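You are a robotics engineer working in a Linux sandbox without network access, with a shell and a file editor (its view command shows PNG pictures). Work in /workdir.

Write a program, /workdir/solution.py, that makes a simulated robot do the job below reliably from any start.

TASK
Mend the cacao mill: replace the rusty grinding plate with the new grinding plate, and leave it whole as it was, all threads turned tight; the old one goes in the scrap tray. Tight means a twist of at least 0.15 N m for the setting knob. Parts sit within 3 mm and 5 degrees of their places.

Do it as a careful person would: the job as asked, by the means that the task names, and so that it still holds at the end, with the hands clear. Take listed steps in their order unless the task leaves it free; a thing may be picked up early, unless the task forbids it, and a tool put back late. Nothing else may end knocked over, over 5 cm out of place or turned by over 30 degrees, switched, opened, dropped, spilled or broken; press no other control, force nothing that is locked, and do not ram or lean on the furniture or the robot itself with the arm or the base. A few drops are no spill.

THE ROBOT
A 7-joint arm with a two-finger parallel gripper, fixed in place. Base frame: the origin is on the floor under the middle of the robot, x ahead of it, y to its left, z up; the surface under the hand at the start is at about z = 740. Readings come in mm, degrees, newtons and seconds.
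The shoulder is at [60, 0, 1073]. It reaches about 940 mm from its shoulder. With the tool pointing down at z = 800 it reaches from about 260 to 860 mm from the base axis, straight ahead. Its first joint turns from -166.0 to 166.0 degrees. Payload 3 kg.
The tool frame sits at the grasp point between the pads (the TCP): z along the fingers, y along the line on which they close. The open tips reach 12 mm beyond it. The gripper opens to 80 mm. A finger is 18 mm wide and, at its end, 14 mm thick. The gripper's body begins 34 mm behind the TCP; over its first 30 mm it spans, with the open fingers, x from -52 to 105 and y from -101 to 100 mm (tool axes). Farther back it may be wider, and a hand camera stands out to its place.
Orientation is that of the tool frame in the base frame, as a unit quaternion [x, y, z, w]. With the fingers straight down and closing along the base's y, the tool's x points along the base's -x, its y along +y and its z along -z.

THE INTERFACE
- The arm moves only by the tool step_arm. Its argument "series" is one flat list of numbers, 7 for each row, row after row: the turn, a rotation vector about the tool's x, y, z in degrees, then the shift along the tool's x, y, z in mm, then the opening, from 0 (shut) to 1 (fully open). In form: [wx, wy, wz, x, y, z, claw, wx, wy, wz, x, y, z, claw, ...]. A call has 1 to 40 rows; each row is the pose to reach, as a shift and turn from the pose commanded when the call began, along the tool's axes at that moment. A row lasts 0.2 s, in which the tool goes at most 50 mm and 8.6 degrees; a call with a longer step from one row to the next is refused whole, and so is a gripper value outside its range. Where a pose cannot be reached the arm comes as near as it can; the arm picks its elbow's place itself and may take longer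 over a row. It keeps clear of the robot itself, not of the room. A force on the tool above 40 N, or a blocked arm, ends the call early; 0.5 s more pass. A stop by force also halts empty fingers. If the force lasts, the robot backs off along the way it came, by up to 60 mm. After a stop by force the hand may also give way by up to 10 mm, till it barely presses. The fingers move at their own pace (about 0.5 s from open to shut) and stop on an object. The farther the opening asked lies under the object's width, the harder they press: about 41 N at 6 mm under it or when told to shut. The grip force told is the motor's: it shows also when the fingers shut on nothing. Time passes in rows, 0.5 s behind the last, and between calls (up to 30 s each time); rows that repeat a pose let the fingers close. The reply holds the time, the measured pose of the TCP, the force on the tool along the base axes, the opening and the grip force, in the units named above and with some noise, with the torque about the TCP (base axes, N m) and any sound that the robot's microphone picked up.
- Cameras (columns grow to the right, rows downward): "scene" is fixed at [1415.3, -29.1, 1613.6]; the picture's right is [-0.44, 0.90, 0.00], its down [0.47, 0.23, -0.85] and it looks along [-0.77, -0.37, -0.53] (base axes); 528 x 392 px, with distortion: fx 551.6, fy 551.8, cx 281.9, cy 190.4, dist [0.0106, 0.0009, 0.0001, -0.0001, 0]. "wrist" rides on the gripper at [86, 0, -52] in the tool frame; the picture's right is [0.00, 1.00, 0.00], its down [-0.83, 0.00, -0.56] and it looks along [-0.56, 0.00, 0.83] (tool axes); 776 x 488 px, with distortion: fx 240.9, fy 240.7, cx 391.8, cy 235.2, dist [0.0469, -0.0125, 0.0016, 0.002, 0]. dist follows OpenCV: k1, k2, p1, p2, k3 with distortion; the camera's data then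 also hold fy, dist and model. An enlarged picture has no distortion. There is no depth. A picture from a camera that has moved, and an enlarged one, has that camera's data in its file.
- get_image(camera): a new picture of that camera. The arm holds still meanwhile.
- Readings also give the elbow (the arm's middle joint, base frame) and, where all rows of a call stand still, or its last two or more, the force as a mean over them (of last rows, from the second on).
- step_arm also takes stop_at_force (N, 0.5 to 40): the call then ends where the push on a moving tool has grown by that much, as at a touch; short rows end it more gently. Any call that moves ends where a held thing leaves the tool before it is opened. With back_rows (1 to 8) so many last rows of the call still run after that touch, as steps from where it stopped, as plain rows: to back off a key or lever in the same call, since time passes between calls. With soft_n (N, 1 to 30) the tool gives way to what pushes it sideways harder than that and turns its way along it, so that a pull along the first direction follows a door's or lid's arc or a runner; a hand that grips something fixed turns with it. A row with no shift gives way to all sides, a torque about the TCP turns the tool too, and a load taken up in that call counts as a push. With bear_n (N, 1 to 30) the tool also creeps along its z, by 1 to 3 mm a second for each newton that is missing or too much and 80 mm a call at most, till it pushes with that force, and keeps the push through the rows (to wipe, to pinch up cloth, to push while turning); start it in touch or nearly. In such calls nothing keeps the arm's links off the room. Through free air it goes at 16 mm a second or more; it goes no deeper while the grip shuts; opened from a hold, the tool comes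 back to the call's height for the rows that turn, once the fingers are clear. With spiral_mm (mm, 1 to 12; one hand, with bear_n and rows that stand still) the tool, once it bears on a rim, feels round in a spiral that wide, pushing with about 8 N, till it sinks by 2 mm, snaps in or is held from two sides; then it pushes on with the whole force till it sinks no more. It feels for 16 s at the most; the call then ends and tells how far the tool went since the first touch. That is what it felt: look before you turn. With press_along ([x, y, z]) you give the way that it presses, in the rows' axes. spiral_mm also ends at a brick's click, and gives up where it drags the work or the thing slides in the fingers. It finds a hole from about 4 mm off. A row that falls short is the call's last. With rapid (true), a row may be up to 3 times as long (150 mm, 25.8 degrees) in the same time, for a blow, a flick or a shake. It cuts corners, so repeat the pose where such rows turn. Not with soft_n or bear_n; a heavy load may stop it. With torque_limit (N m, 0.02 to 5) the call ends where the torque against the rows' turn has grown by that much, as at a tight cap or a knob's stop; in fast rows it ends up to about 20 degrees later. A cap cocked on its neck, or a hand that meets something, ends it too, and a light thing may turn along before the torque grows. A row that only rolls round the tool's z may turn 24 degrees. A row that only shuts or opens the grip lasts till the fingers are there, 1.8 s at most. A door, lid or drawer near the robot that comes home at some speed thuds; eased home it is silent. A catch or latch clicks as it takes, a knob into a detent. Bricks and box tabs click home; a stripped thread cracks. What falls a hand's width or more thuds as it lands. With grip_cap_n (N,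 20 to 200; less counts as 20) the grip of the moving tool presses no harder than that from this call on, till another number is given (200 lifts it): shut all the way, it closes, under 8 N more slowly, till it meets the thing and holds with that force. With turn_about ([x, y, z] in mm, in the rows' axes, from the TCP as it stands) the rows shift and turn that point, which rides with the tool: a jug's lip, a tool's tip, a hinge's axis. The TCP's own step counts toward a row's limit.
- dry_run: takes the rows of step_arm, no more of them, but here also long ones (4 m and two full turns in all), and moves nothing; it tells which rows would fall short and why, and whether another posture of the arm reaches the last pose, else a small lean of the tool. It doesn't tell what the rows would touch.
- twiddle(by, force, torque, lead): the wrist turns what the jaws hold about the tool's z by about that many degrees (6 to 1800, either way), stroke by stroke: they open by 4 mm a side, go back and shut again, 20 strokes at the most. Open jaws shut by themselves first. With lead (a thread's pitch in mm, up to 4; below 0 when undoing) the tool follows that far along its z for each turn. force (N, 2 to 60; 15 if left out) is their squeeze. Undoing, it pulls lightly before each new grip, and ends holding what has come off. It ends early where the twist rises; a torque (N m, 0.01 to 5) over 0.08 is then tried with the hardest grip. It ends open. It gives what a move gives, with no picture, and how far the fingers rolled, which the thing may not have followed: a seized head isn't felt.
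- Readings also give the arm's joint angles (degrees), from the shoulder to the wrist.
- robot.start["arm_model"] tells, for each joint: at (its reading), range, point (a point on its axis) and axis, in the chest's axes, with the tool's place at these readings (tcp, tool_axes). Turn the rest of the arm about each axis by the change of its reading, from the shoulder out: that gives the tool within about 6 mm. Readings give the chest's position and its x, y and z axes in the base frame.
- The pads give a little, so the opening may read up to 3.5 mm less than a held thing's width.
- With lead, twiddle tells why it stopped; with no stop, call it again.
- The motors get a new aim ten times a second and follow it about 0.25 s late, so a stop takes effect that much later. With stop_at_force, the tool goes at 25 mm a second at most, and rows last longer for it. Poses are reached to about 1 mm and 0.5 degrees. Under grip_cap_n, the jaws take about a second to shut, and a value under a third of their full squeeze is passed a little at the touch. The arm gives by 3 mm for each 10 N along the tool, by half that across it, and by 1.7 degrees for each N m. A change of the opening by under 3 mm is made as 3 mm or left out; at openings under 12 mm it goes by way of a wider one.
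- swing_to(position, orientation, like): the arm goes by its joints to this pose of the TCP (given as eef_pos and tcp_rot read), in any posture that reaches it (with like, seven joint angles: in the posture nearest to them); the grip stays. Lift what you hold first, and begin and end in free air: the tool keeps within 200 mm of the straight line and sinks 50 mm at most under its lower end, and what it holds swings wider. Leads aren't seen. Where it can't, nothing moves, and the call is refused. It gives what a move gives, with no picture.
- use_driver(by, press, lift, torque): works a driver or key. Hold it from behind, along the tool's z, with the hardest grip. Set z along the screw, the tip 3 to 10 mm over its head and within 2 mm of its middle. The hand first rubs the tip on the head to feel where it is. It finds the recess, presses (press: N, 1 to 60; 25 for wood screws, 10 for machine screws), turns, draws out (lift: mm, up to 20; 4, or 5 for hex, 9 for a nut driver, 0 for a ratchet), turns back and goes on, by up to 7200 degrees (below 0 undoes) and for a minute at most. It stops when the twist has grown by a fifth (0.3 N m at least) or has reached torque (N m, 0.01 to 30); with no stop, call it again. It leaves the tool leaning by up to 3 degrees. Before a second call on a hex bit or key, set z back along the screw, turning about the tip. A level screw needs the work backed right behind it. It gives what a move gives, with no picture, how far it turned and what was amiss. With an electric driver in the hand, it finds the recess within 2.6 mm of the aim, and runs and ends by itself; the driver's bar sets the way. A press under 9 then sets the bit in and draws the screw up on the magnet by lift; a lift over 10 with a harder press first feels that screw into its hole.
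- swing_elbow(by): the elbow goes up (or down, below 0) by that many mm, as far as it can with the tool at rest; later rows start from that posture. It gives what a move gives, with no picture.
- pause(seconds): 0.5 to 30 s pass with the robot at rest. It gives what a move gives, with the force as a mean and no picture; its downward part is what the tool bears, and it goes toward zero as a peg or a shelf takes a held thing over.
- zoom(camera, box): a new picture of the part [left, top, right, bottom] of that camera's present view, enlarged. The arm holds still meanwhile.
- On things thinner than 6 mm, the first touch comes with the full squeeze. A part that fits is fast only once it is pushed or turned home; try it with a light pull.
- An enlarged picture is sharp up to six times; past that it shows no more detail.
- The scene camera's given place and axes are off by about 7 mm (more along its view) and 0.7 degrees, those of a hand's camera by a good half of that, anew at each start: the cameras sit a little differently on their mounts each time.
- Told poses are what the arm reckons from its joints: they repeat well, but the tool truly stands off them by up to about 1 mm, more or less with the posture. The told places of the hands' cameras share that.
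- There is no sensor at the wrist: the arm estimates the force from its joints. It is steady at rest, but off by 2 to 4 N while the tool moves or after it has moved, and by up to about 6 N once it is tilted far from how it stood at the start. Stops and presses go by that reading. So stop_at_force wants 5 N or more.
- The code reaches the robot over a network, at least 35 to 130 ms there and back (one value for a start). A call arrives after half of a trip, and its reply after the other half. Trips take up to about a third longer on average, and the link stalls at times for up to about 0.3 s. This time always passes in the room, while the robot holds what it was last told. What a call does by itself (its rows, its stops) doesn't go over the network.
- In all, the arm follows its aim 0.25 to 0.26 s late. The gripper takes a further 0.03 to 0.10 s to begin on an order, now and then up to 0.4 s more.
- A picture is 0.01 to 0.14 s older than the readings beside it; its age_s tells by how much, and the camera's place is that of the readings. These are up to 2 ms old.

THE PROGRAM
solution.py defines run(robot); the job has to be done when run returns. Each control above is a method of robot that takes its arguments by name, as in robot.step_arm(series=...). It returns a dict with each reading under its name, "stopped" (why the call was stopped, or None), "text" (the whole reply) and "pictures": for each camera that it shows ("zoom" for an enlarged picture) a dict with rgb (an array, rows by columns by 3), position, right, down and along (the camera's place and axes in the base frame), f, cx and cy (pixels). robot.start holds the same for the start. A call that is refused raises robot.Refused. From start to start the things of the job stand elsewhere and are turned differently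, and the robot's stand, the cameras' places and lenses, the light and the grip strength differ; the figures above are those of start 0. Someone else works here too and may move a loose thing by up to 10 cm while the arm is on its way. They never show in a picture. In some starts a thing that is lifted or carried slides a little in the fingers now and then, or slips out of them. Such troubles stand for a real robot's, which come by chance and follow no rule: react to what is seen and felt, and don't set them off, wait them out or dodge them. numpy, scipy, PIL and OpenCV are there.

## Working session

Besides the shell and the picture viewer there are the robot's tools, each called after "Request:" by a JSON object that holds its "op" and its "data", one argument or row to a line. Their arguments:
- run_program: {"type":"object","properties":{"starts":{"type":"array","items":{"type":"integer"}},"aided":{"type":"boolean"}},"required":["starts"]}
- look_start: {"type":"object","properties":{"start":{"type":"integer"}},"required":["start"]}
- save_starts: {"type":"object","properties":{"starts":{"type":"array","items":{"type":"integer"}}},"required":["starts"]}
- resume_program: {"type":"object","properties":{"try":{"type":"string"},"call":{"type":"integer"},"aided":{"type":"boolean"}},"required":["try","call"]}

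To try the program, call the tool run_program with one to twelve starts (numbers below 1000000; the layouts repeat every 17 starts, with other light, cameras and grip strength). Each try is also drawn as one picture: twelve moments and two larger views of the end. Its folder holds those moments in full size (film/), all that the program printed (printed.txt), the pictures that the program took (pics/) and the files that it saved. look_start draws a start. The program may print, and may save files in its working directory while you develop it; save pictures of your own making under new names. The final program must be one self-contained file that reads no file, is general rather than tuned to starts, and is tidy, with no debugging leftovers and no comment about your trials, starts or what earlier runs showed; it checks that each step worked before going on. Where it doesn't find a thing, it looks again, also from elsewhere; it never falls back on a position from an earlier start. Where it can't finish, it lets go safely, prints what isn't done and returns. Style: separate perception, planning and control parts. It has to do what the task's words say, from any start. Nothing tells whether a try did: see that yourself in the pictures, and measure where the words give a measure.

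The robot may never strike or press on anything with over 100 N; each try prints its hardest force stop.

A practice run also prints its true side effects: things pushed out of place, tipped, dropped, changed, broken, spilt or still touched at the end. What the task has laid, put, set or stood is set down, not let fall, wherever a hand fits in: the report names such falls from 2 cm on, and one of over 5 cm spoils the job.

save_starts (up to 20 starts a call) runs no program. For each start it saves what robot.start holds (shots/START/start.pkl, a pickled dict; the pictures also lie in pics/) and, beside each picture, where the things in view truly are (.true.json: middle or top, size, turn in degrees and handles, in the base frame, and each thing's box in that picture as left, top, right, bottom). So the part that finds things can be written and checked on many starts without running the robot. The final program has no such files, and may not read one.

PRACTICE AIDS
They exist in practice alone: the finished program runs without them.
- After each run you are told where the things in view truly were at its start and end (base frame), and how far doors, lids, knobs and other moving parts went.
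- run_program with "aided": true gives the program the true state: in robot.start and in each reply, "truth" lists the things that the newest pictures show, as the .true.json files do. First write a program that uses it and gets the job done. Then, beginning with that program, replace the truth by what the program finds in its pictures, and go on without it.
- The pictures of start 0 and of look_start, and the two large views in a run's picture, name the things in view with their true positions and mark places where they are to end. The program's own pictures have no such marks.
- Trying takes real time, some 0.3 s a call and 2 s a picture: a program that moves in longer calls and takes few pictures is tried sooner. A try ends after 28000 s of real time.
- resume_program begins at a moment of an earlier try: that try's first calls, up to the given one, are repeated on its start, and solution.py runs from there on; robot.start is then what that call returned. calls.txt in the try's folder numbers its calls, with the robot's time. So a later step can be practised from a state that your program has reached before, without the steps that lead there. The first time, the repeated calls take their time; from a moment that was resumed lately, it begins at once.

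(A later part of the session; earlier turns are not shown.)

View /workdir/runs/064_start600/film.png

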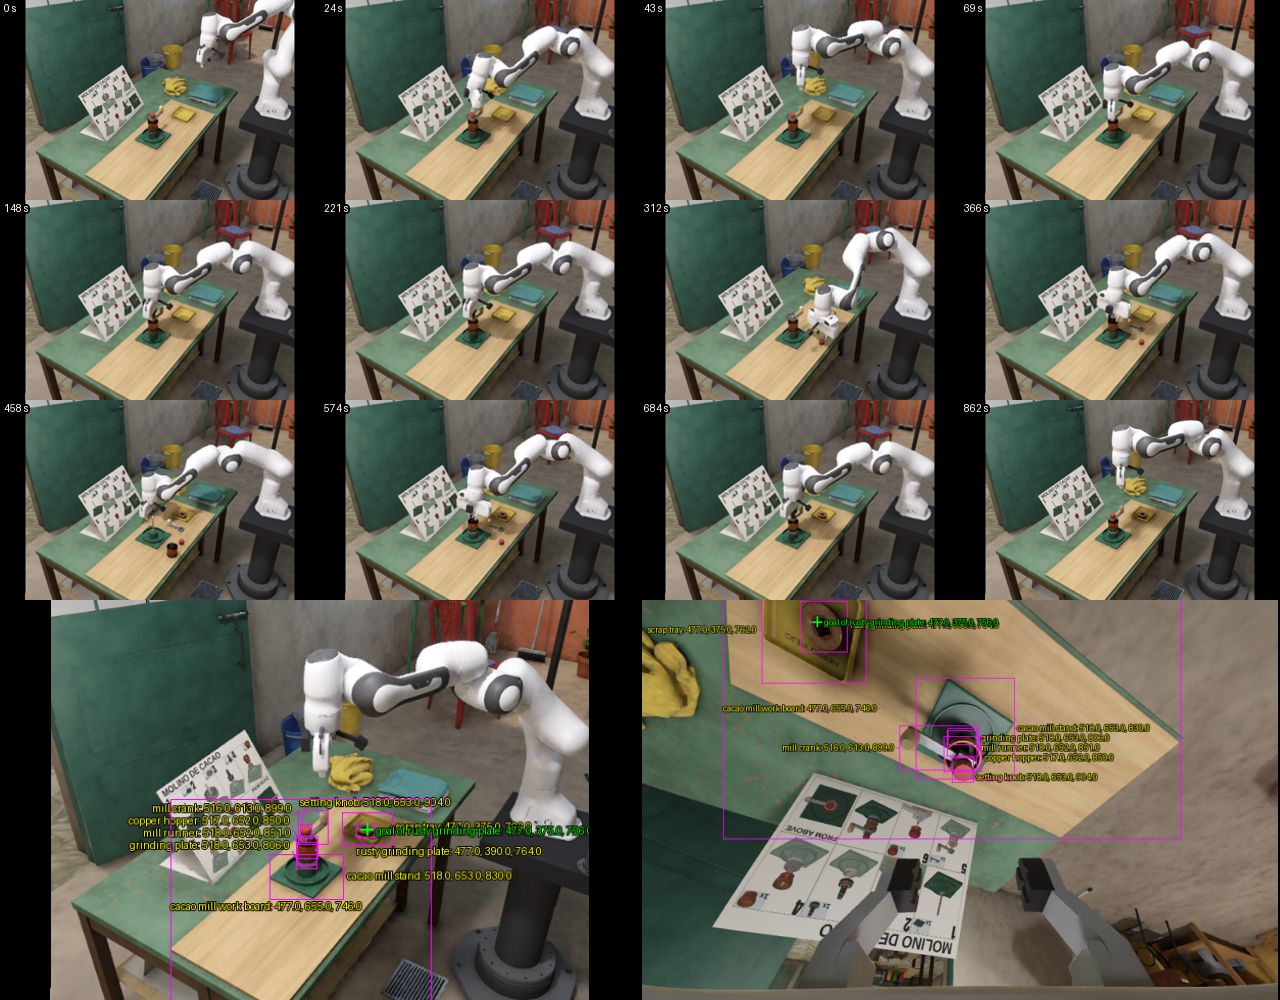

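Request:
{"op": "run_program", "data": {
  "starts": [612,613,614,615,616]
}}

```text
start 612: the program ran to its end; ended at 848 s after 400 calls; force stops 0; side effects: none; picture: runs/065_start612/film.png
truly, at the start (base frame, mm): grinding plate middle [469.0, -557.0, 760.0], turned -30.0 degrees; mill runner middle [605.0, -467.0, 851.0], turned -180.0 degrees; copper hopper middle [605.0, -467.0, 850.0], turned -180.0 degrees; mill crank middle [565.0, -467.0, 898.0], turned -180.0 degrees; setting knob middle [605.0, -467.0, 905.0], turned -180.0 degrees; rusty grinding plate middle [605.0, -467.0, 806.0], turned -180.0 degrees; scrap top [325.0, -427.0, 756.0], turned -180.0 degrees; folded teal t-shirt middle [32.0, -413.0, 771.0], turned -179.0 degrees; scrap tray middle [325.0, -427.0, 762.0], turned -180.0 degrees; folded white t-shirt middle [35.0, -411.0, 750.0], turned 179.0 degrees; yellow t-shirt middle [49.0, -660.0, 768.0], its own corners (two of the hem, then the upper outer ends) [[67.0, -597.0, 742.0], [-20.0, -626.0, 742.0], [-47.0, -656.0, 741.0], [132.0, -616.0, 741.0]], the middle of its top edge [28.0, -760.0, 742.0], 20% lying open
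truly, at the end (base frame, mm): grinding plate middle [605.0, -466.0, 806.0], turned 0.0 degrees; mill runner middle [605.0, -467.0, 851.0], turned -179.0 degrees; copper hopper middle [606.0, -466.0, 850.0], turned -179.0 degrees; mill crank middle [566.0, -466.0, 899.0], turned 179.0 degrees; setting knob middle [605.0, -467.0, 904.0], turned 180.0 degrees; rusty grinding plate middle [342.0, -426.0, 764.0], turned 130.0 degrees; scrap top [325.0, -427.0, 756.0], turned -180.0 degrees; cacao mill stand middle [605.0, -467.0, 830.0], turned -180.0 degrees; cacao mill work board middle [605.0, -427.0, 746.0], turned -180.0 degrees; scrap tray middle [325.0, -427.0, 762.0], turned -180.0 degrees
Done: find the mill, the tray and the new plate
Done: unscrew the setting knob
Done: take off the crank
Done: take off the runner and hopper
Done: put the rusty plate in the scrap tray
Done: fit the new plate
Done: fit the runner and hopper
Done: fit the crank
Done: screw the setting knob tight
Done: see that the rusty plate is still in the tray

start 613: the program ran to its end; ended at 1132 s after 537 calls; force stops 0; side effects: none; picture: runs/065_start613/film.png
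truly, at the start (base frame, mm): grinding plate middle [638.0, 185.0, 755.0], turned -44.0 degrees; mill runner middle [783.0, 95.0, 851.0], turned 90.0 degrees; copper hopper middle [783.0, 95.0, 850.0], turned 90.0 degrees; mill crank middle [783.0, 135.0, 898.0], turned 90.0 degrees; setting knob middle [783.0, 95.0, 905.0], turned 90.0 degrees; rusty grinding plate middle [783.0, 95.0, 806.0], turned 90.0 degrees; scrap top [823.0, 375.0, 756.0], turned 90.0 degrees; leaflet middle [469.0, 210.0, 873.0], turned 91.0 degrees
truly, at the end (base frame, mm): grinding plate middle [782.0, 95.0, 806.0], turned 0.0 degrees; mill runner middle [782.0, 95.0, 851.0], turned 90.0 degrees; copper hopper middle [782.0, 95.0, 850.0], turned 90.0 degrees; mill crank middle [783.0, 134.0, 899.0], turned 88.0 degrees; setting knob middle [783.0, 95.0, 904.0], turned -40.0 degrees; rusty grinding plate middle [806.0, 375.0, 764.0], turned -160.0 degrees; scrap top [823.0, 375.0, 756.0], turned 90.0 degrees; cacao mill stand middle [783.0, 95.0, 830.0], turned 90.0 degrees; cacao mill work board middle [823.0, 95.0, 746.0], turned 90.0 degrees; leaflet middle [469.0, 210.0, 873.0], turned 91.0 degrees
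Done: find the mill, the tray and the new plate
Setback: the setting knob slipped out of the fingers
Done: unscrew the setting knob
Done: take off the crank
Done: take off the runner and hopper
Setback: the rusty plate slipped out of the fingers
Setback: the rusty plate needs a new grip to reach the tray
Done: put the rusty plate in the scrap tray
Done: fit the new plate
Done: fit the runner and hopper
Done: fit the crank
Setback: no clear way to take the setting knob
Done: screw the setting knob tight
Done: see that the rusty plate is still in the tray

start 614: the program ran to its end; ended at 835 s after 369 calls; force stops 0; side effects: none; picture: runs/065_start614/film.png
truly, at the start (base frame, mm): grinding plate middle [706.0, 236.0, 760.0], turned -25.0 degrees; mill runner middle [645.0, 369.0, 851.0], turned -45.0 degrees; copper hopper middle [645.0, 369.0, 850.0], turned -45.0 degrees; mill crank middle [673.0, 341.0, 898.0], turned -45.0 degrees; setting knob middle [645.0, 369.0, 905.0], turned -45.0 degrees; rusty grinding plate middle [645.0, 369.0, 806.0], turned -45.0 degrees; scrap top [815.0, 143.0, 756.0], turned -45.0 degrees
truly, at the end (base frame, mm): grinding plate middle [645.0, 369.0, 806.0], turned 45.0 degrees; mill runner middle [644.0, 369.0, 851.0], turned -44.0 degrees; copper hopper middle [644.0, 370.0, 850.0], turned -44.0 degrees; mill crank middle [671.0, 341.0, 899.0], turned -46.0 degrees; setting knob middle [645.0, 369.0, 904.0], turned 71.0 degrees; rusty grinding plate middle [803.0, 152.0, 764.0], turned -40.0 degrees; scrap top [815.0, 143.0, 756.0], turned -45.0 degrees; cacao mill stand middle [645.0, 369.0, 830.0], turned -45.0 degrees; cacao mill work board middle [617.0, 341.0, 746.0],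 turned -45.0 degrees; leaflet middle [861.0, 552.0, 873.0], turned -38.0 degrees; scrap tray middle [815.0, 143.0, 762.0], turned -45.0 degrees
Done: find the mill, the tray and the new plate
Done: unscrew the setting knob
Done: take off the crank
Done: take off the runner and hopper
Setback: the rusty plate slipped out of the fingers
Done: put the rusty plate in the scrap tray
Done: fit the new plate
Done: fit the runner and hopper
Done: fit the crank
Done: screw the setting knob tight
Done: see that the rusty plate is still in the tray

start 615: the program ran to its end; ended at 861 s after 392 calls; force stops 0; side effects: none; picture: runs/065_start615/film.png
truly, at the start (base frame, mm): grinding plate middle [693.0, 25.0, 760.0], turned 136.0 degrees; mill runner middle [793.0, 133.0, 851.0], turned -135.0 degrees; copper hopper middle [793.0, 133.0, 850.0], turned -135.0 degrees; mill crank middle [765.0, 105.0, 898.0], turned -135.0 degrees; setting knob middle [793.0, 133.0, 905.0], turned -135.0 degrees; rusty grinding plate middle [793.0, 133.0, 806.0], turned -135.0 degrees; scrap top [567.0, -37.0, 756.0], turned -135.0 degrees
truly, at the end (base frame, mm): grinding plate middle [793.0, 133.0, 806.0], turned 135.0 degrees; mill runner middle [794.0, 133.0, 851.0], turned -133.0 degrees; copper hopper middle [795.0, 131.0, 850.0], turned -129.0 degrees; mill crank middle [766.0, 105.0, 899.0], turned -136.0 degrees; setting knob middle [793.0, 133.0, 904.0], turned -104.0 degrees; rusty grinding plate middle [579.0, -26.0, 764.0], turned -170.0 degrees; scrap top [567.0, -37.0, 756.0], turned -135.0 degrees; cacao mill stand middle [793.0, 133.0, 830.0], turned -135.0 degrees; cacao mill work board middle [765.0, 161.0, 746.0], turned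 -135.0 degrees; leaflet middle [899.0, -109.0, 873.0], turned -136.0 degrees
Done: find the mill, the tray and the new plate
Done: unscrew the setting knob
Done: take off the crank
Done: take off the runner and hopper
Done: put the rusty plate in the scrap tray
Done: fit the new plate
Done: fit the runner and hopper
Done: fit the crank
Done: screw the setting knob tight
Done: see that the rusty plate is still in the tray

start 616: the program ran to its end; ended at 807 s after 361 calls; force stops 0; side effects: none; picture: runs/065_start616/film.png
truly, at the start (base frame, mm): grinding plate middle [668.0, 47.0, 760.0], turned 168.0 degrees; mill runner middle [793.0, 133.0, 851.0], turned -135.0 degrees; copper hopper middle [793.0, 133.0, 850.0], turned -135.0 degrees; mill crank middle [765.0, 105.0, 898.0], turned -135.0 degrees; setting knob middle [793.0, 133.0, 905.0], turned -135.0 degrees; rusty grinding plate middle [793.0, 133.0, 806.0], turned -135.0 degrees; scrap top [726.0, -101.0, 756.0], turned 172.0 degrees
truly, at the end (base frame, mm): grinding plate middle [793.0, 132.0, 806.0], turned 135.0 degrees; mill runner middle [793.0, 132.0, 851.0], turned -133.0 degrees; copper hopper middle [793.0, 132.0, 850.0], turned -133.0 degrees; mill crank middle [766.0, 104.0, 899.0], turned -135.0 degrees; setting knob middle [793.0, 133.0, 904.0], turned -104.0 degrees; rusty grinding plate middle [729.0, -87.0, 764.0], turned -140.0 degrees; scrap top [727.0, -101.0, 756.0], turned 172.0 degrees; cacao mill stand middle [793.0, 133.0, 830.0], turned -135.0 degrees; cacao mill work board middle [765.0, 161.0, 746.0], turned -135.0 degrees; scrap tray middle [727.0, -101.0, 762.0], turned 172.0 degrees
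Done: find the mill, the tray and the new plate
Done: unscrew the setting knob
Done: take off the crank
Done: take off the runner and hopper
Done: put the rusty plate in the scrap tray
Done: fit the new plate
Done: fit the runner and hopper
Done: fit the crank
Done: screw the setting knob tight
Done: see that the rusty plate is still in the tray
```

```bash
cd /workdir && md5sum solution.py && ls runs/065_start615 runs/065_start615/film && cat runs/065_start615/printed.txt | head -40; ls runs/065_start615/pics | wc -l; ls dev dev/src; wc -l dev/src/*.py
```

```text
9d7aa91c065fa6e039f109abbf33c2b7  solution.py
runs/065_start615:
calls.txt
film
film.png
pics
printed.txt
solution.py

runs/065_start615/film:
00_0s.png
01_25s.png
02_44s.png
03_76s.png
04_152s.png
05_220s.png
06_324s.png
07_379s.png
08_467s.png
09_585s.png
10_685s.png
11_861s.png
Done: find the mill, the tray and the new plate
Done: unscrew the setting knob
Done: take off the crank
Done: take off the runner and hopper
Done: put the rusty plate in the scrap tray
Done: fit the new plate
Done: fit the runner and hopper
Done: fit the crank
Done: screw the setting knob tight
Done: see that the rusty plate is still in the tray
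182
dev:
LT.pkl
base.py
brief.py
build.sh
build_aided.sh
bundle.py
cal.pkl
cal2.pkl
creep.py
ed.py
hook.py
hop.py
inject.py
last.sh
logs.py
margin.py
mkleaf.py
mock.py
mockall.sh
mont.py
moves.py
ov.py
parktest.py
pv.py
replay.py
shp.py
src
src_052
src_054
src_061
src_063
src_before_tumble
src_tumble0
stub.py
t213.py
tfall.py
tleaf.py
tprof.py
tr.py
zs.py

dev/src:
00_head.py
10_things.py
20_perception.py
30_planning.py
40_control.py
50_task.py
   241 dev/src/00_head.py
   299 dev/src/10_things.py
   559 dev/src/20_perception.py
   419 dev/src/30_planning.py
   113 dev/src/40_control.py
   557 dev/src/50_task.py
  2188 total
```

View /workdir/runs/065_start615/film.png

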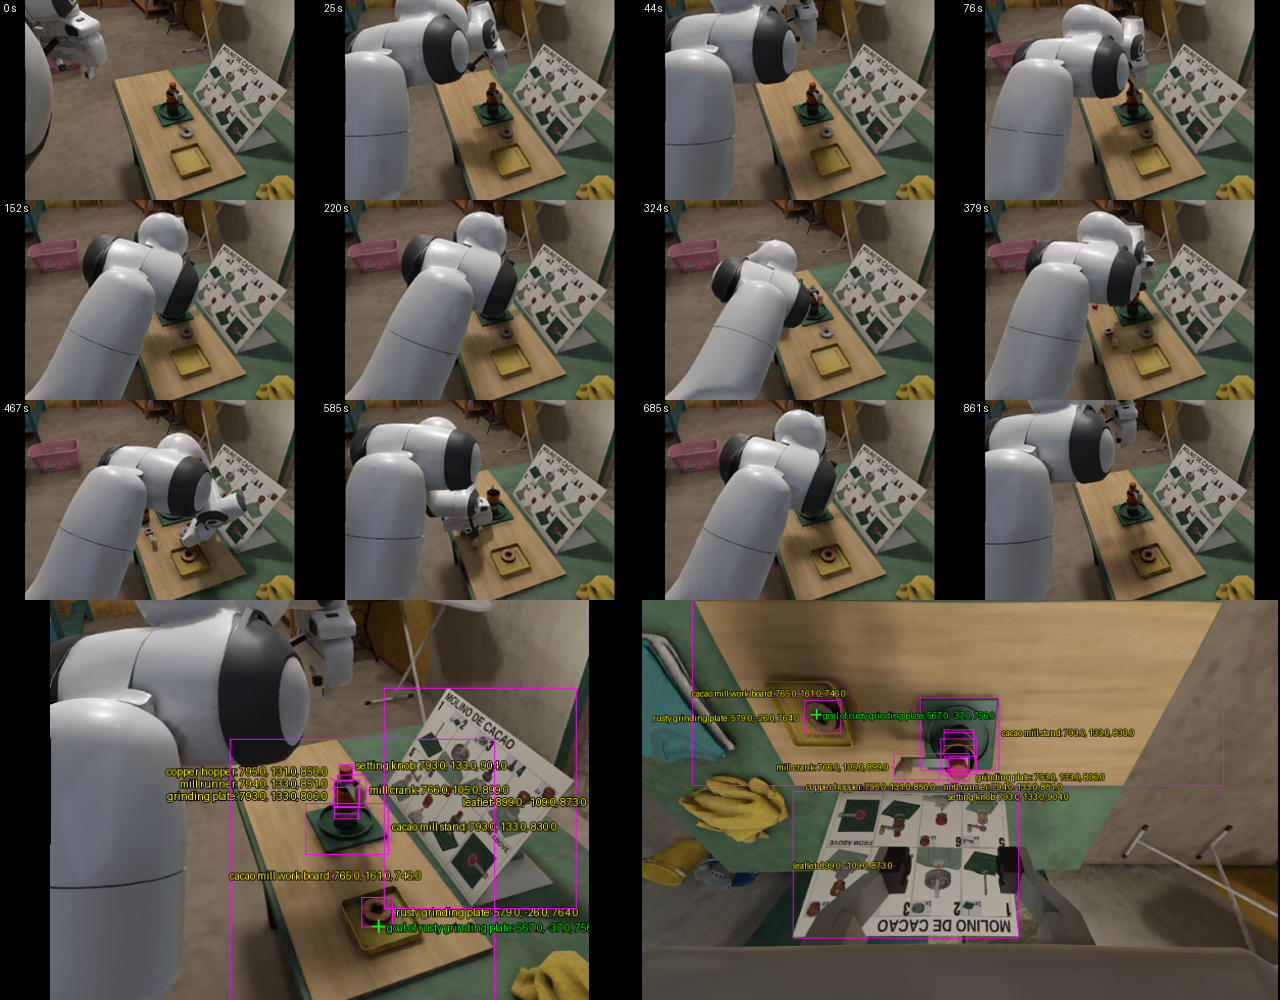

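```bash
cd /workdir && cat dev/src/00_head.py dev/src/10_things.py
```

```text
"""Mend the cacao mill: swap the rusty grinding plate for the new one.

The mill is a stack on a fixed spindle: plate, runner (which carries the hopper), crank and
setting knob.  The upper parts are taken off and parked on the work board, the plates are
exchanged with the hand leaning so that the spindle passes between the gripper and its camera,
and the stack is rebuilt.  Each part is looked at before it is gripped, in the fingers, and after
it is let go.  After a setback the step is taken up again from what is then seen.

The file holds, in this order: geometry, the shapes of the things, perception, planning, control
and the job.  Lengths are in mm, angles in degrees, forces in N and twists in N m.
"""
import contextlib
import functools
import itertools
import math
from dataclasses import dataclass, replace

import cv2
import numpy as np
from scipy.spatial import ConvexHull
from scipy.spatial.transform import Rotation


class Trouble(Exception):
    """A step could not be done."""


class NoWay(Trouble):
    """No motion that is in reach and clear was found."""


class Slipped(Trouble):
    """The held part has left the fingers."""

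    def __init__(self, part, pose):
        super().__init__(f"the {part.name} slipped out of the fingers")
        self.part, self.pose = part, pose


# =================================================================================================
# Geometry
# =================================================================================================

UP = np.array([0.0, 0.0, 1.0])


def turn(axes, degrees):
    return Rotation.from_euler(axes, degrees, degrees=True).as_matrix()


def wrap(angle, period=360.0):
    """The angle nearest to zero that differs from this one by whole periods."""
    return (angle + period / 2) % period - period / 2


def heading(yaw):
    return np.array([math.cos(math.radians(yaw)), math.sin(math.radians(yaw)), 0.0])


def azimuth(vector):
    return math.degrees(math.atan2(vector[1], vector[0]))


def tipped(toward, degrees):
    """The turn that tips an upright thing toward a heading."""
    return Rotation.from_rotvec(degrees * heading(toward + 90), degrees=True).as_matrix()


def unit(vectors):
    return vectors / np.maximum(np.linalg.norm(vectors, axis=-1, keepdims=True), 1e-9)


def apart(a, b):
    """Level distance between two points."""
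    return float(np.hypot(a[0] - b[0], a[1] - b[1]))


def grid(centre, radius, step):
    """Points on a level disc."""
    ticks = np.arange(-radius, radius + 1, step)
    points = np.array([(x, y, 0) for x in ticks for y in ticks], float)
    return centre + points[np.hypot(points[:, 0], points[:, 1]) <= radius]


class Pose:
    """A rigid frame: origin p, axes in the columns of R.  `@` applies it to poses or points."""

    def __init__(self, p=(0, 0, 0), R=None):
        self.p = np.array(p, float)
        self.R = np.eye(3) if R is None else np.array(R, float)

    @classmethod
    def level(cls, p, yaw):
        return cls(p, turn("z", yaw))

    @classmethod
    def hand(cls, p, yaw, lean=0.0, roll=0.0):
        """A tool pose, fingers down.  The camera faces `yaw`; a negative lean raises it."""
        return cls(p, turn("ZYX", [yaw, -lean, roll]) @ turn("y", 180))

    @classmethod
    def of_tool(cls, readings):
        return cls(readings["eef_pos"], Rotation.from_quat(readings["tcp_rot"]).as_matrix())

    def __matmul__(self, other):
        if isinstance(other, Pose):
            return Pose(self.p + self.R @ other.p, self.R @ other.R)
        return np.asarray(other, float) @ self.R.T + self.p

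    def inverse(self):
        return Pose(-self.R.T @ self.p, self.R.T)

    def shifted(self, by):
        return Pose(self.p + by, self.R)

    def raised(self, by):
        return Pose(self.p + by * UP, self.R)

    def nudged(self, change):
        """Shifted by (x, y, z) and turned by a rotation vector, both in its own axes."""
        return self @ Pose(change[:3], Rotation.from_rotvec(change[3:], degrees=True).as_matrix())

    def spun(self, by):
        """Turned about its own z."""
        return self.nudged((0, 0, 0, 0, 0, by))

    def toward(self, other, share):
        """The pose that lies a share of the way to another."""
        twist = Rotation.from_matrix(self.R.T @ other.R).as_rotvec()
        return Pose(self.p + share * (other.p - self.p),
                    self.R @ Rotation.from_rotvec(share * twist).as_matrix())

    def distance_to(self, other):
        return float(np.linalg.norm(other.p - self.p))

    def angle_to(self, other):
        return math.degrees(Rotation.from_matrix(self.R.T @ other.R).magnitude())

    def is_near(self, other, distance, angle):
        """Whether another pose is within a level distance and an angle of this one."""
        return apart(self.p, other.p) < distance and self.angle_to(other) < angle

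    @property
    def yaw(self):
        return azimuth(self.R[:, 0])

    @property
    def tilt(self):
        return math.degrees(math.acos(np.clip(self.R[2, 2], -1, 1)))

    @property
    def hand_angles(self):
        """Yaw, lean and roll of a tool pose."""
        x, y, z = self.R.T
        return np.degrees([math.atan2(-x[1], -x[0]), math.atan2(-x[2], math.hypot(x[0], x[1])),
                           math.atan2(y[2], -z[2])])


class Box:
    """A box, grown by `rounding` on every side."""

    def __init__(self, low, high, pose=Pose(), rounding=0.0):
        self.low, self.high = np.array(low, float), np.array(high, float)
        self.pose, self.rounding = pose, rounding

    def placed(self, pose):
        return Box(self.low, self.high, pose @ self.pose, self.rounding)

    def corners(self):
        return self.pose @ list(itertools.product(*zip(self.low, self.high)))

    def distance(self, points):
        local = (points - self.pose.p) @ self.pose.R
        out = np.maximum(self.low - local, local - self.high)
        outside = np.linalg.norm(np.maximum(out, 0), axis=-1)
        return outside + np.minimum(out.max(axis=-1), 0) - self.rounding


class Drum:
    """A cylinder about its frame's z, hollow where it has a bore."""

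    def __init__(self, radius, bottom, top, bore=0.0, pose=Pose()):
        self.radius, self.bottom, self.top, self.bore, self.pose = radius, bottom, top, bore, pose

    def placed(self, pose):
        return Drum(self.radius, self.bottom, self.top, self.bore, pose @ self.pose)

    def corners(self):
        return self.pose @ dots(ring(self.radius, self.bottom), ring(self.radius, self.top))

    def distance(self, points):
        local = (points - self.pose.p) @ self.pose.R
        r, z = np.hypot(local[..., 0], local[..., 1]), local[..., 2]
        side = np.maximum(r - self.radius, self.bore - r) if self.bore else r - self.radius
        end = np.maximum(z - self.top, self.bottom - z)
        outside = np.hypot(np.maximum(side, 0), np.maximum(end, 0))
        return outside + np.minimum(np.maximum(side, end), 0)


# An edge is an array with a row of (point, tangent, radius) for every `step` mm.  With a radius
# it stands for a round bar, whose outline depends on where it is seen from.

def line(a, b, radius=0.0, step=1.5):
    a, b = np.array(a, float), np.array(b, float)
    count = max(2, round(np.linalg.norm(b - a) / step))
    shares = (np.arange(count)[:, None] + 0.5) / count
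    return np.hstack([a + shares * (b - a), np.tile([*unit(b - a), radius], (count, 1))])


def loop(corners, radius=0.0, step=1.5):
    return np.vstack([line(corners[k - 1], corners[k], radius, step) for k in range(len(corners))])


def square(half, z, radius=0.0, step=1.5):
    corners = [(half, half, z), (-half, half, z), (-half, -half, z), (half, -half, z)]
    return loop(corners, radius, step)


def ring(radius, z, step=2.0):
    angles = np.linspace(0, 2 * math.pi, round(2 * math.pi * radius / step), endpoint=False)
    cos, sin, zero = np.cos(angles), np.sin(angles), 0 * angles
    return np.column_stack([radius * cos, radius * sin, zero + z, -sin, cos, zero, zero])


def sides(radius, bottom, top, x=0.0, step=1.5):
    """The flanks of an upright cylinder."""
    return line((x, 0, bottom), (x, 0, top), radius, step)


def uprights(half, bottom, top, radius):
    """The four upright edges of a square post."""
    return np.vstack([line((x, y, bottom), (x, y, top), radius)
                      for x in (-half, half) for y in (-half, half)])


def dots(*edges, count=24):
    """A few points, spread evenly along the edges."""
    points = np.vstack(edges)[:, :3]
    return points[np.linspace(0, len(points), count, endpoint=False).astype(int)]


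# =================================================================================================
# The things of the job.  Each has its origin under its axis, and z up as it sits on the mill.
# =================================================================================================

CAMERA_AT = np.array([86.0, 0.0, -52.0])    # in the tool frame
FULL_OPENING = 80.0
TRAY_OPENING = 66.0     # frees a plate, yet fits between the tray's walls
TABLE_Z, BOARD_THICKNESS, TRAY_FLOOR, STAND_DECK = 740.0, 12.0, 4.0, 11.0
SPINDLE_TOP, KNOB_THREAD, THREAD_PITCH = 156.0, 7.5, 1.25
UPRIGHT = 8.0       # the most that a part may tilt and still count as standing
ANY_YAW = tuple(range(0, 360, 15))

# Hues: the logarithms of red and of blue over green.  DARK has that of lightness before them.
WOOD, GREEN, YELLOW, GREY = (0.17, -0.3), (-0.45, -0.25), (0.1, -0.9), (0.0, 0.03)
RED, RUST, COPPER, BRASS = (0.9, 0.05), (0.5, -0.2), (0.65, -0.5), (0.25, -0.7)
DARK = (2.7, 0.2, 0.0)


@dataclass(eq=False)
class Thing:
    """The shape and the looks of a thing, and how it is handled."""

    name: str
    solids: list
    edges: list                 # its outline in pictures
    marks: list                 # (hue, points that have it, points that don't)
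    symmetry: float = 90.0      # the turn about z that leaves it the same; 0 for any
    seat: float = 0.0           # height of its origin on the mill, over the board
    grip_height: float = 0.0
    width: float = 0.0          # between the fingers
    grip_yaws: tuple = ()
    leans: tuple = (0,)         # of the hand that takes it; the first is the best
    handles: tuple = ()         # other places at which it can be taken, from any side
    balls: tuple = ()           # (x, y, z, radius) of balls that cover it
    footprint: tuple = ()       # (x, y, radius) of discs that cover what it stands on
    tumbles: tuple = ((), ())   # the pitches and the rolls at which it may lie after a fall
    blobs: tuple = ()           # (hue, radius) of the patches that it shows however it lies

    def outline(self, eye):
        """Points and tangents of the edges; round bars show theirs where the sight grazes them."""
        rows = np.vstack(self.edges)
        rows = np.vstack([rows, rows[rows[:, 6] > 0] * [1, 1, 1, 1, 1, 1, -1]])
        points, tangents, radii = rows[:, :3], rows[:, 3:6], rows[:, 6:]
        aside = np.cross(tangents, eye - points)
        sine = np.clip(radii / (np.linalg.norm(aside, axis=1, keepdims=True) + 1e-6), -1, 1)
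        toward = np.cross(unit(aside), tangents)
        return points + radii * (unit(aside) * np.sqrt(1 - sine ** 2) + toward * sine), tangents

    def placed(self, pose):
        return [solid.placed(pose) for solid in self.solids]

    def bottom(self, pose):
        """The height of its lowest point."""
        return (pose @ self.corners)[:, 2].min()

    def corners(self):
        return np.vstack([solid.corners() for solid in self.solids])

    @property
    def bounds(self):
        """The lowest and the highest corner of a box round it."""
        return np.array([self.corners.min(axis=0), self.corners.max(axis=0)])

    @property
    def middle(self):
        return self.bounds.mean(axis=0)

    @property
    def opening(self):
        """How wide the fingers come at it."""
        return min(FULL_OPENING, self.width + 24)


def plate(name, hue, height):
    return Thing(
        name,
        solids=[Drum(27.9, 0, height - 0.1)],
        edges=[ring(27.9, 0), ring(27.9, height), sides(27.9, 1, 14), square(9.45, height, step=1)],
        marks=[(hue, dots(ring(18, height), ring(24, height)), dots(ring(42, 6)))],
        seat=46, grip_height=17, width=55.4, grip_yaws=ANY_YAW, leans=(-42,),
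        balls=((17, 0, 8, 13), (-17, 0, 8, 13), (0, 17, 8, 13), (0, -17, 8, 13)),
        footprint=((0, 0, 28),), tumbles=(range(0, 76, 15), (0,)), blobs=((hue, 26),))


def leaflet_frame(half, low, high):
    """The edges of a rectangle on the leaflet's leaning face."""
    corners = [(-half, 0, low), (half, 0, low), (half, 0, high), (-half, 0, high)]
    return loop(LEAFLET_FACE @ corners, step=6)


LEAFLET_FACE = Pose(R=turn("x", 28))
LEAFLET = Thing(
    "leaflet",
    solids=[Box((-209, -12, 1), (209, -0.5, 299), LEAFLET_FACE),
            Box((-209, -200, 0), (209, -70, 130))],
    edges=[leaflet_frame(210, 0, 300)],
    marks=[(GREY, dots(leaflet_frame(200, 10, 290), leaflet_frame(185, 20, 150), count=80),
            dots(leaflet_frame(228, -18, 318), count=40))],
    symmetry=360)

TRAY = Thing(
    "scrap tray",
    solids=[Box((57.2, -58, 0), (59.8, 58, 19.8), Pose(R=turn("z", side)))
            for side in range(0, 360, 90)],
    edges=[square(60, 20, step=3), square(57, 20, step=3), square(59, 0, step=3)],
    marks=[(YELLOW, dots(square(52, 8), square(30, 4), count=48), dots(square(76, 8), count=32))])

STAND = Thing(
    "mill's stand",
    solids=[Box((-70.4, -70.4, 4.2), (70.4, 70.4, 7.1), rounding=4.2),
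            Drum(63.5, 0, 24.9, bore=60.3), Drum(24, 0, 46), Drum(3.8, 0, 155.3)],
    edges=[square(70.4, 4.2, 4.2, step=4), square(70.4, 7.1, 4.2, step=4),
           ring(63.5, 24.9, step=4), ring(60.3, 24.9, step=4),
           sides(4, 66, 140, step=3), ring(3, SPINDLE_TOP, step=1)],
    marks=[(GREEN, dots(square(66, 10), ring(50, 11), count=48), dots(square(90, 3), count=32))])

KNOB = Thing(
    "setting knob",
    solids=[Drum(13.9, 11.4, 22), Drum(12.9, 11.4, 23.9), Drum(12.7, 0, 2.85), Drum(8, 0, 11.4)],
    edges=[ring(14.2, 11.4, step=1.2), ring(13, 24, step=1.2), sides(14.6, 12.4, 21, step=1),
           ring(13, 0, step=1.2), ring(12.7, 2.85, step=1.2)],
    marks=[(RED, dots(ring(5, 20), ring(9, 18)), dots(ring(28, 16)))],
    symmetry=0, seat=141, grip_height=21, width=28.3, grip_yaws=ANY_YAW,
    balls=((0, 0, 12, 17),), footprint=((0, 0, 15),),
    tumbles=(range(0, 181, 15), (0,)), blobs=((RED, 13), (BRASS, 13)))

CRANK = Thing(
    "crank",
    solids=[Box((-14.55, -14.55, 0.4), (14.55, 14.55, 14.8), rounding=0.4),
            Box((15, -7.9, 0), (87, 7.9, 5.1)), Drum(11.4, 8, 45, pose=Pose((82.1, 0, 0)))],
    edges=[square(14.55, 0.4, 0.4), square(14.55, 14.8, 0.4), square(8.66, 15.2),
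           uprights(14.55, 1, 15, 0.4), sides(11.5, 16, 38, x=82.1),
           *(line((16, y, z), (84, y, z), step=2.5) for y in (-7.9, 7.9) for z in (0, 5.1))],
    marks=[(GREY, dots(square(12, 14), *(line((18, y, 5), (64, y, 5)) for y in (-3, 3)), count=32),
            dots(line((-20, -27, 5), (64, -20, 5)), line((-20, 27, 5), (64, 20, 5))))],
    symmetry=360, seat=125, grip_height=14, width=29.4, grip_yaws=(0, 180),
    handles=((82.1, 0, 30),),
    balls=((0, 0, 12, 20), (30, 0, 5, 10), (55, 0, 5, 10), (81, 0, 10, 15), (81, 0, 35, 15)),
    footprint=((0, 0, 21), (42, 0, 14), (81, 0, 14)),
    tumbles=((-25, -8, 8, 25), range(-135, 136, 15)), blobs=((GREY, 14),))

# The runner is carried by its square end, with the hopper riding loose on its collar.
RUNNER = Thing(
    "runner",
    solids=[Drum(27.9, 0, 15.2), Drum(21, 16, 42), Drum(26, 36, 48, bore=20),
            Drum(29.2, 47, 55.8, bore=26.75), Drum(12, 0, 61.3),
            Box((-7, -7, 60), (7, 7, 73.8), rounding=1)],
    edges=[ring(27.9, 0), ring(27.9, 15.2), sides(27.9, 0, 15.2), ring(12.05, 61.3),
           square(7, 73.8, 1, step=1), ring(5, 74.8, step=1.2), uprights(7, 64, 74, 1)],
    marks=[(DARK, dots(ring(23, 56), ring(16, 56)), dots(ring(42, 56)))],
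    seat=62, grip_height=76, width=15.7, grip_yaws=(0, 90, 180, 270), leans=(0, 10, -10, 18, -18),
    balls=tuple((x, y, z, 16) for x, y in ((16, 0), (-16, 0), (0, 16), (0, -16)) for z in (14, 42)),
    footprint=((0, 0, 30),), tumbles=(range(0, 41, 10), (0,)), blobs=((COPPER, 22),))

HOPPER = Thing(
    "hopper",
    solids=RUNNER.solids, edges=[ring(29.5, 55.85), ring(26.75, 55.85)], marks=RUNNER.marks,
    symmetry=0, grip_height=54, width=59, grip_yaws=ANY_YAW)
COCKED = [Pose(3 * heading(yaw) + 3 * UP, tipped(yaw, 9.5)) for yaw in range(0, 360, 45)]

TOPPLED = Thing(
    "toppled hopper",
    solids=[Drum(22.6, 16, 44), Drum(25.5, 34, 44), Drum(29.2, 43, 55.8), Drum(22, 0, 12),
            Drum(10, 0, 66)],
    edges=[*HOPPER.edges, ring(23, 16), sides(23, 17, 26, step=1), sides(29.5, 44, 56, step=1),
           *(sides(23 + 0.38 * (z - 26), z - 1, z + 1) for z in range(27, 44, 2))],
    marks=[], symmetry=0, tumbles=(range(50, 131, 10), (0,)))

OLD_PLATE = plate("rusty plate", RUST, 15.4)
NEW_PLATE = plate("new plate", GREY, 14.85)
PLATES = (OLD_PLATE, NEW_PLATE)


class Bench:
    """Where the things are believed to be."""

    HOVER = 45.0

    def __init__(self):
        self.where = {}
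        self.level = TABLE_Z + BOARD_THICKNESS      # the top of the work board
        self.board = None           # rows of (outward direction, offset) for the board's edges
        self.crank_turn = 0.0       # how the crank is to stand against the stand
        self.fallen = set()         # the parts that may be lying anyhow

    def note(self, thing, pose):
        """Takes a new sighting in; the stand carries its parts along."""
        if thing is STAND and STAND in self.where:
            motion = pose @ self.where[STAND].inverse()
            self.where.update({part: motion @ self.where[part] for part in self.mill})
        self.where[thing] = pose
        if self.on_spindle(pose):
            self.fallen.discard(thing)

    def take(self, part):
        """Notes that a part has gone into the fingers."""
        del self.where[part]
        self.fallen.discard(part)

    @property
    def mill(self):
        """The stand and the parts that are on it."""
        return [thing for thing, pose in self.where.items() if self.on_spindle(pose)]

    @property
    def table(self):
        return Box((-2e3, -2e3, 0), (2e3, 2e3, self.level))

    def obstacles(self, ignore=()):
        return [solid for thing, pose in self.where.items() if thing not in ignore
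                for solid in thing.placed(pose)]

    def margins(self, points):
        """How far inside each of the board's edges the points lie."""
        return -(points[..., :2] @ self.board[:, :2].T + self.board[:, 2])

    def on_spindle(self, pose):
        return apart(pose.p, self.where[STAND].p) < 10

    def covers(self, thing, point, half):
        """Whether a point lies over a square about a thing's axis."""
        return thing in self.where and np.abs(self.where[thing].inverse() @ point)[:2].max() < half

    def floor(self, point):
        """The height of the top that lies under a point."""
        if self.covers(TRAY, point, 45):
            return self.level + TRAY_FLOOR
        if self.covers(STAND, point, 72):
            return self.level + STAND_DECK
        return self.level - BOARD_THICKNESS if self.margins(point).min() < 0 else self.level

    def seats(self, part):
        """The poses in which a part sits right on the mill."""
        stand = self.where[STAND]
        yaw = stand.yaw + self.crank_turn
        if part is CRANK and RUNNER in self.where:
            yaw += wrap(self.where[RUNNER].yaw - yaw, 90)
        yaws = [yaw] if part in (CRANK, RUNNER) else stand.yaw + np.arange(0, 360, 90)
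        return [Pose.level(stand.p + part.seat * UP, yaw) for yaw in yaws]

    def is_seated(self, part):
        pose = self.where.get(part)
        if pose is None or pose.tilt >= UPRIGHT or not self.on_spindle(pose):
            return False
        return any(abs(pose.p[2] - seat.p[2]) < 2.5
                   and (not part.symmetry or abs(wrap(pose.yaw - seat.yaw)) < 4)
                   for seat in self.seats(part))

    def lies_in_tray(self, part):
        pose = self.where.get(part)
        return pose is not None and pose.tilt < UPRIGHT and self.covers(TRAY, pose.p, 45)

    def is_toppled(self, part):
        """Whether it is the runner, lying on its side.  Its pose is then that of its hopper."""
        return part is RUNNER and self.where[part].tilt > 45

    def headroom(self, part, pose):
        """How far a part at this pose has to rise before it may move sideways."""
        if self.on_spindle(pose):
            return max(self.HOVER, self.level + SPINDLE_TOP + 12 - pose.p[2])
        return max(self.HOVER, part.bounds[1, 2] - part.grip_height + 25)

    def rests(self, thing, guess):
        """The poses in which a thing that shows about at `guess` can be standing."""
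        def level(z):
            return Pose.level((*guess.p[:2], z), guess.yaw)

        if thing is STAND:
            return [guess]
        if self.on_spindle(guess):
            return [level(self.level + thing.seat + rise) for rise in (0, 7, 14, 21)]
        if thing is not TRAY and self.floor(guess.p) > self.level:
            return [level(self.floor(guess.p))]

        # On the board, beside it, or leaning on its edge.
        margins, radius = self.margins(guess.p), thing.bounds[1, 1]
        inside, outward = margins.min(), self.board[margins.argmin()]
        table, poses = self.level - BOARD_THICKNESS, []
        if inside > -10:
            poses.append(level(self.level))
        if inside < 10 - radius:
            poses.append(level(table))
        if -radius - 10 < inside < 10 and radius > 20:
            sine = BOARD_THICKNESS / (radius + np.clip(-inside, 0, radius))
            tilt = tipped(azimuth(outward), math.degrees(math.asin(sine)))
            poses.append(Pose(level(table + radius * sine).p, tilt @ guess.R))
        return poses

    def tumbles(self, thing, point):
        """The poses in which a fallen thing can lie or lean, with its middle over a point."""
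        floor, poses = self.floor(point), []
        for angles in itertools.product(range(0, 360, 10), *thing.tumbles):
            R = turn("ZYX", angles)
            pose = Pose(point - R @ thing.middle, R)
            poses.append(pose.raised(floor - thing.bottom(pose)))
        return poses
```

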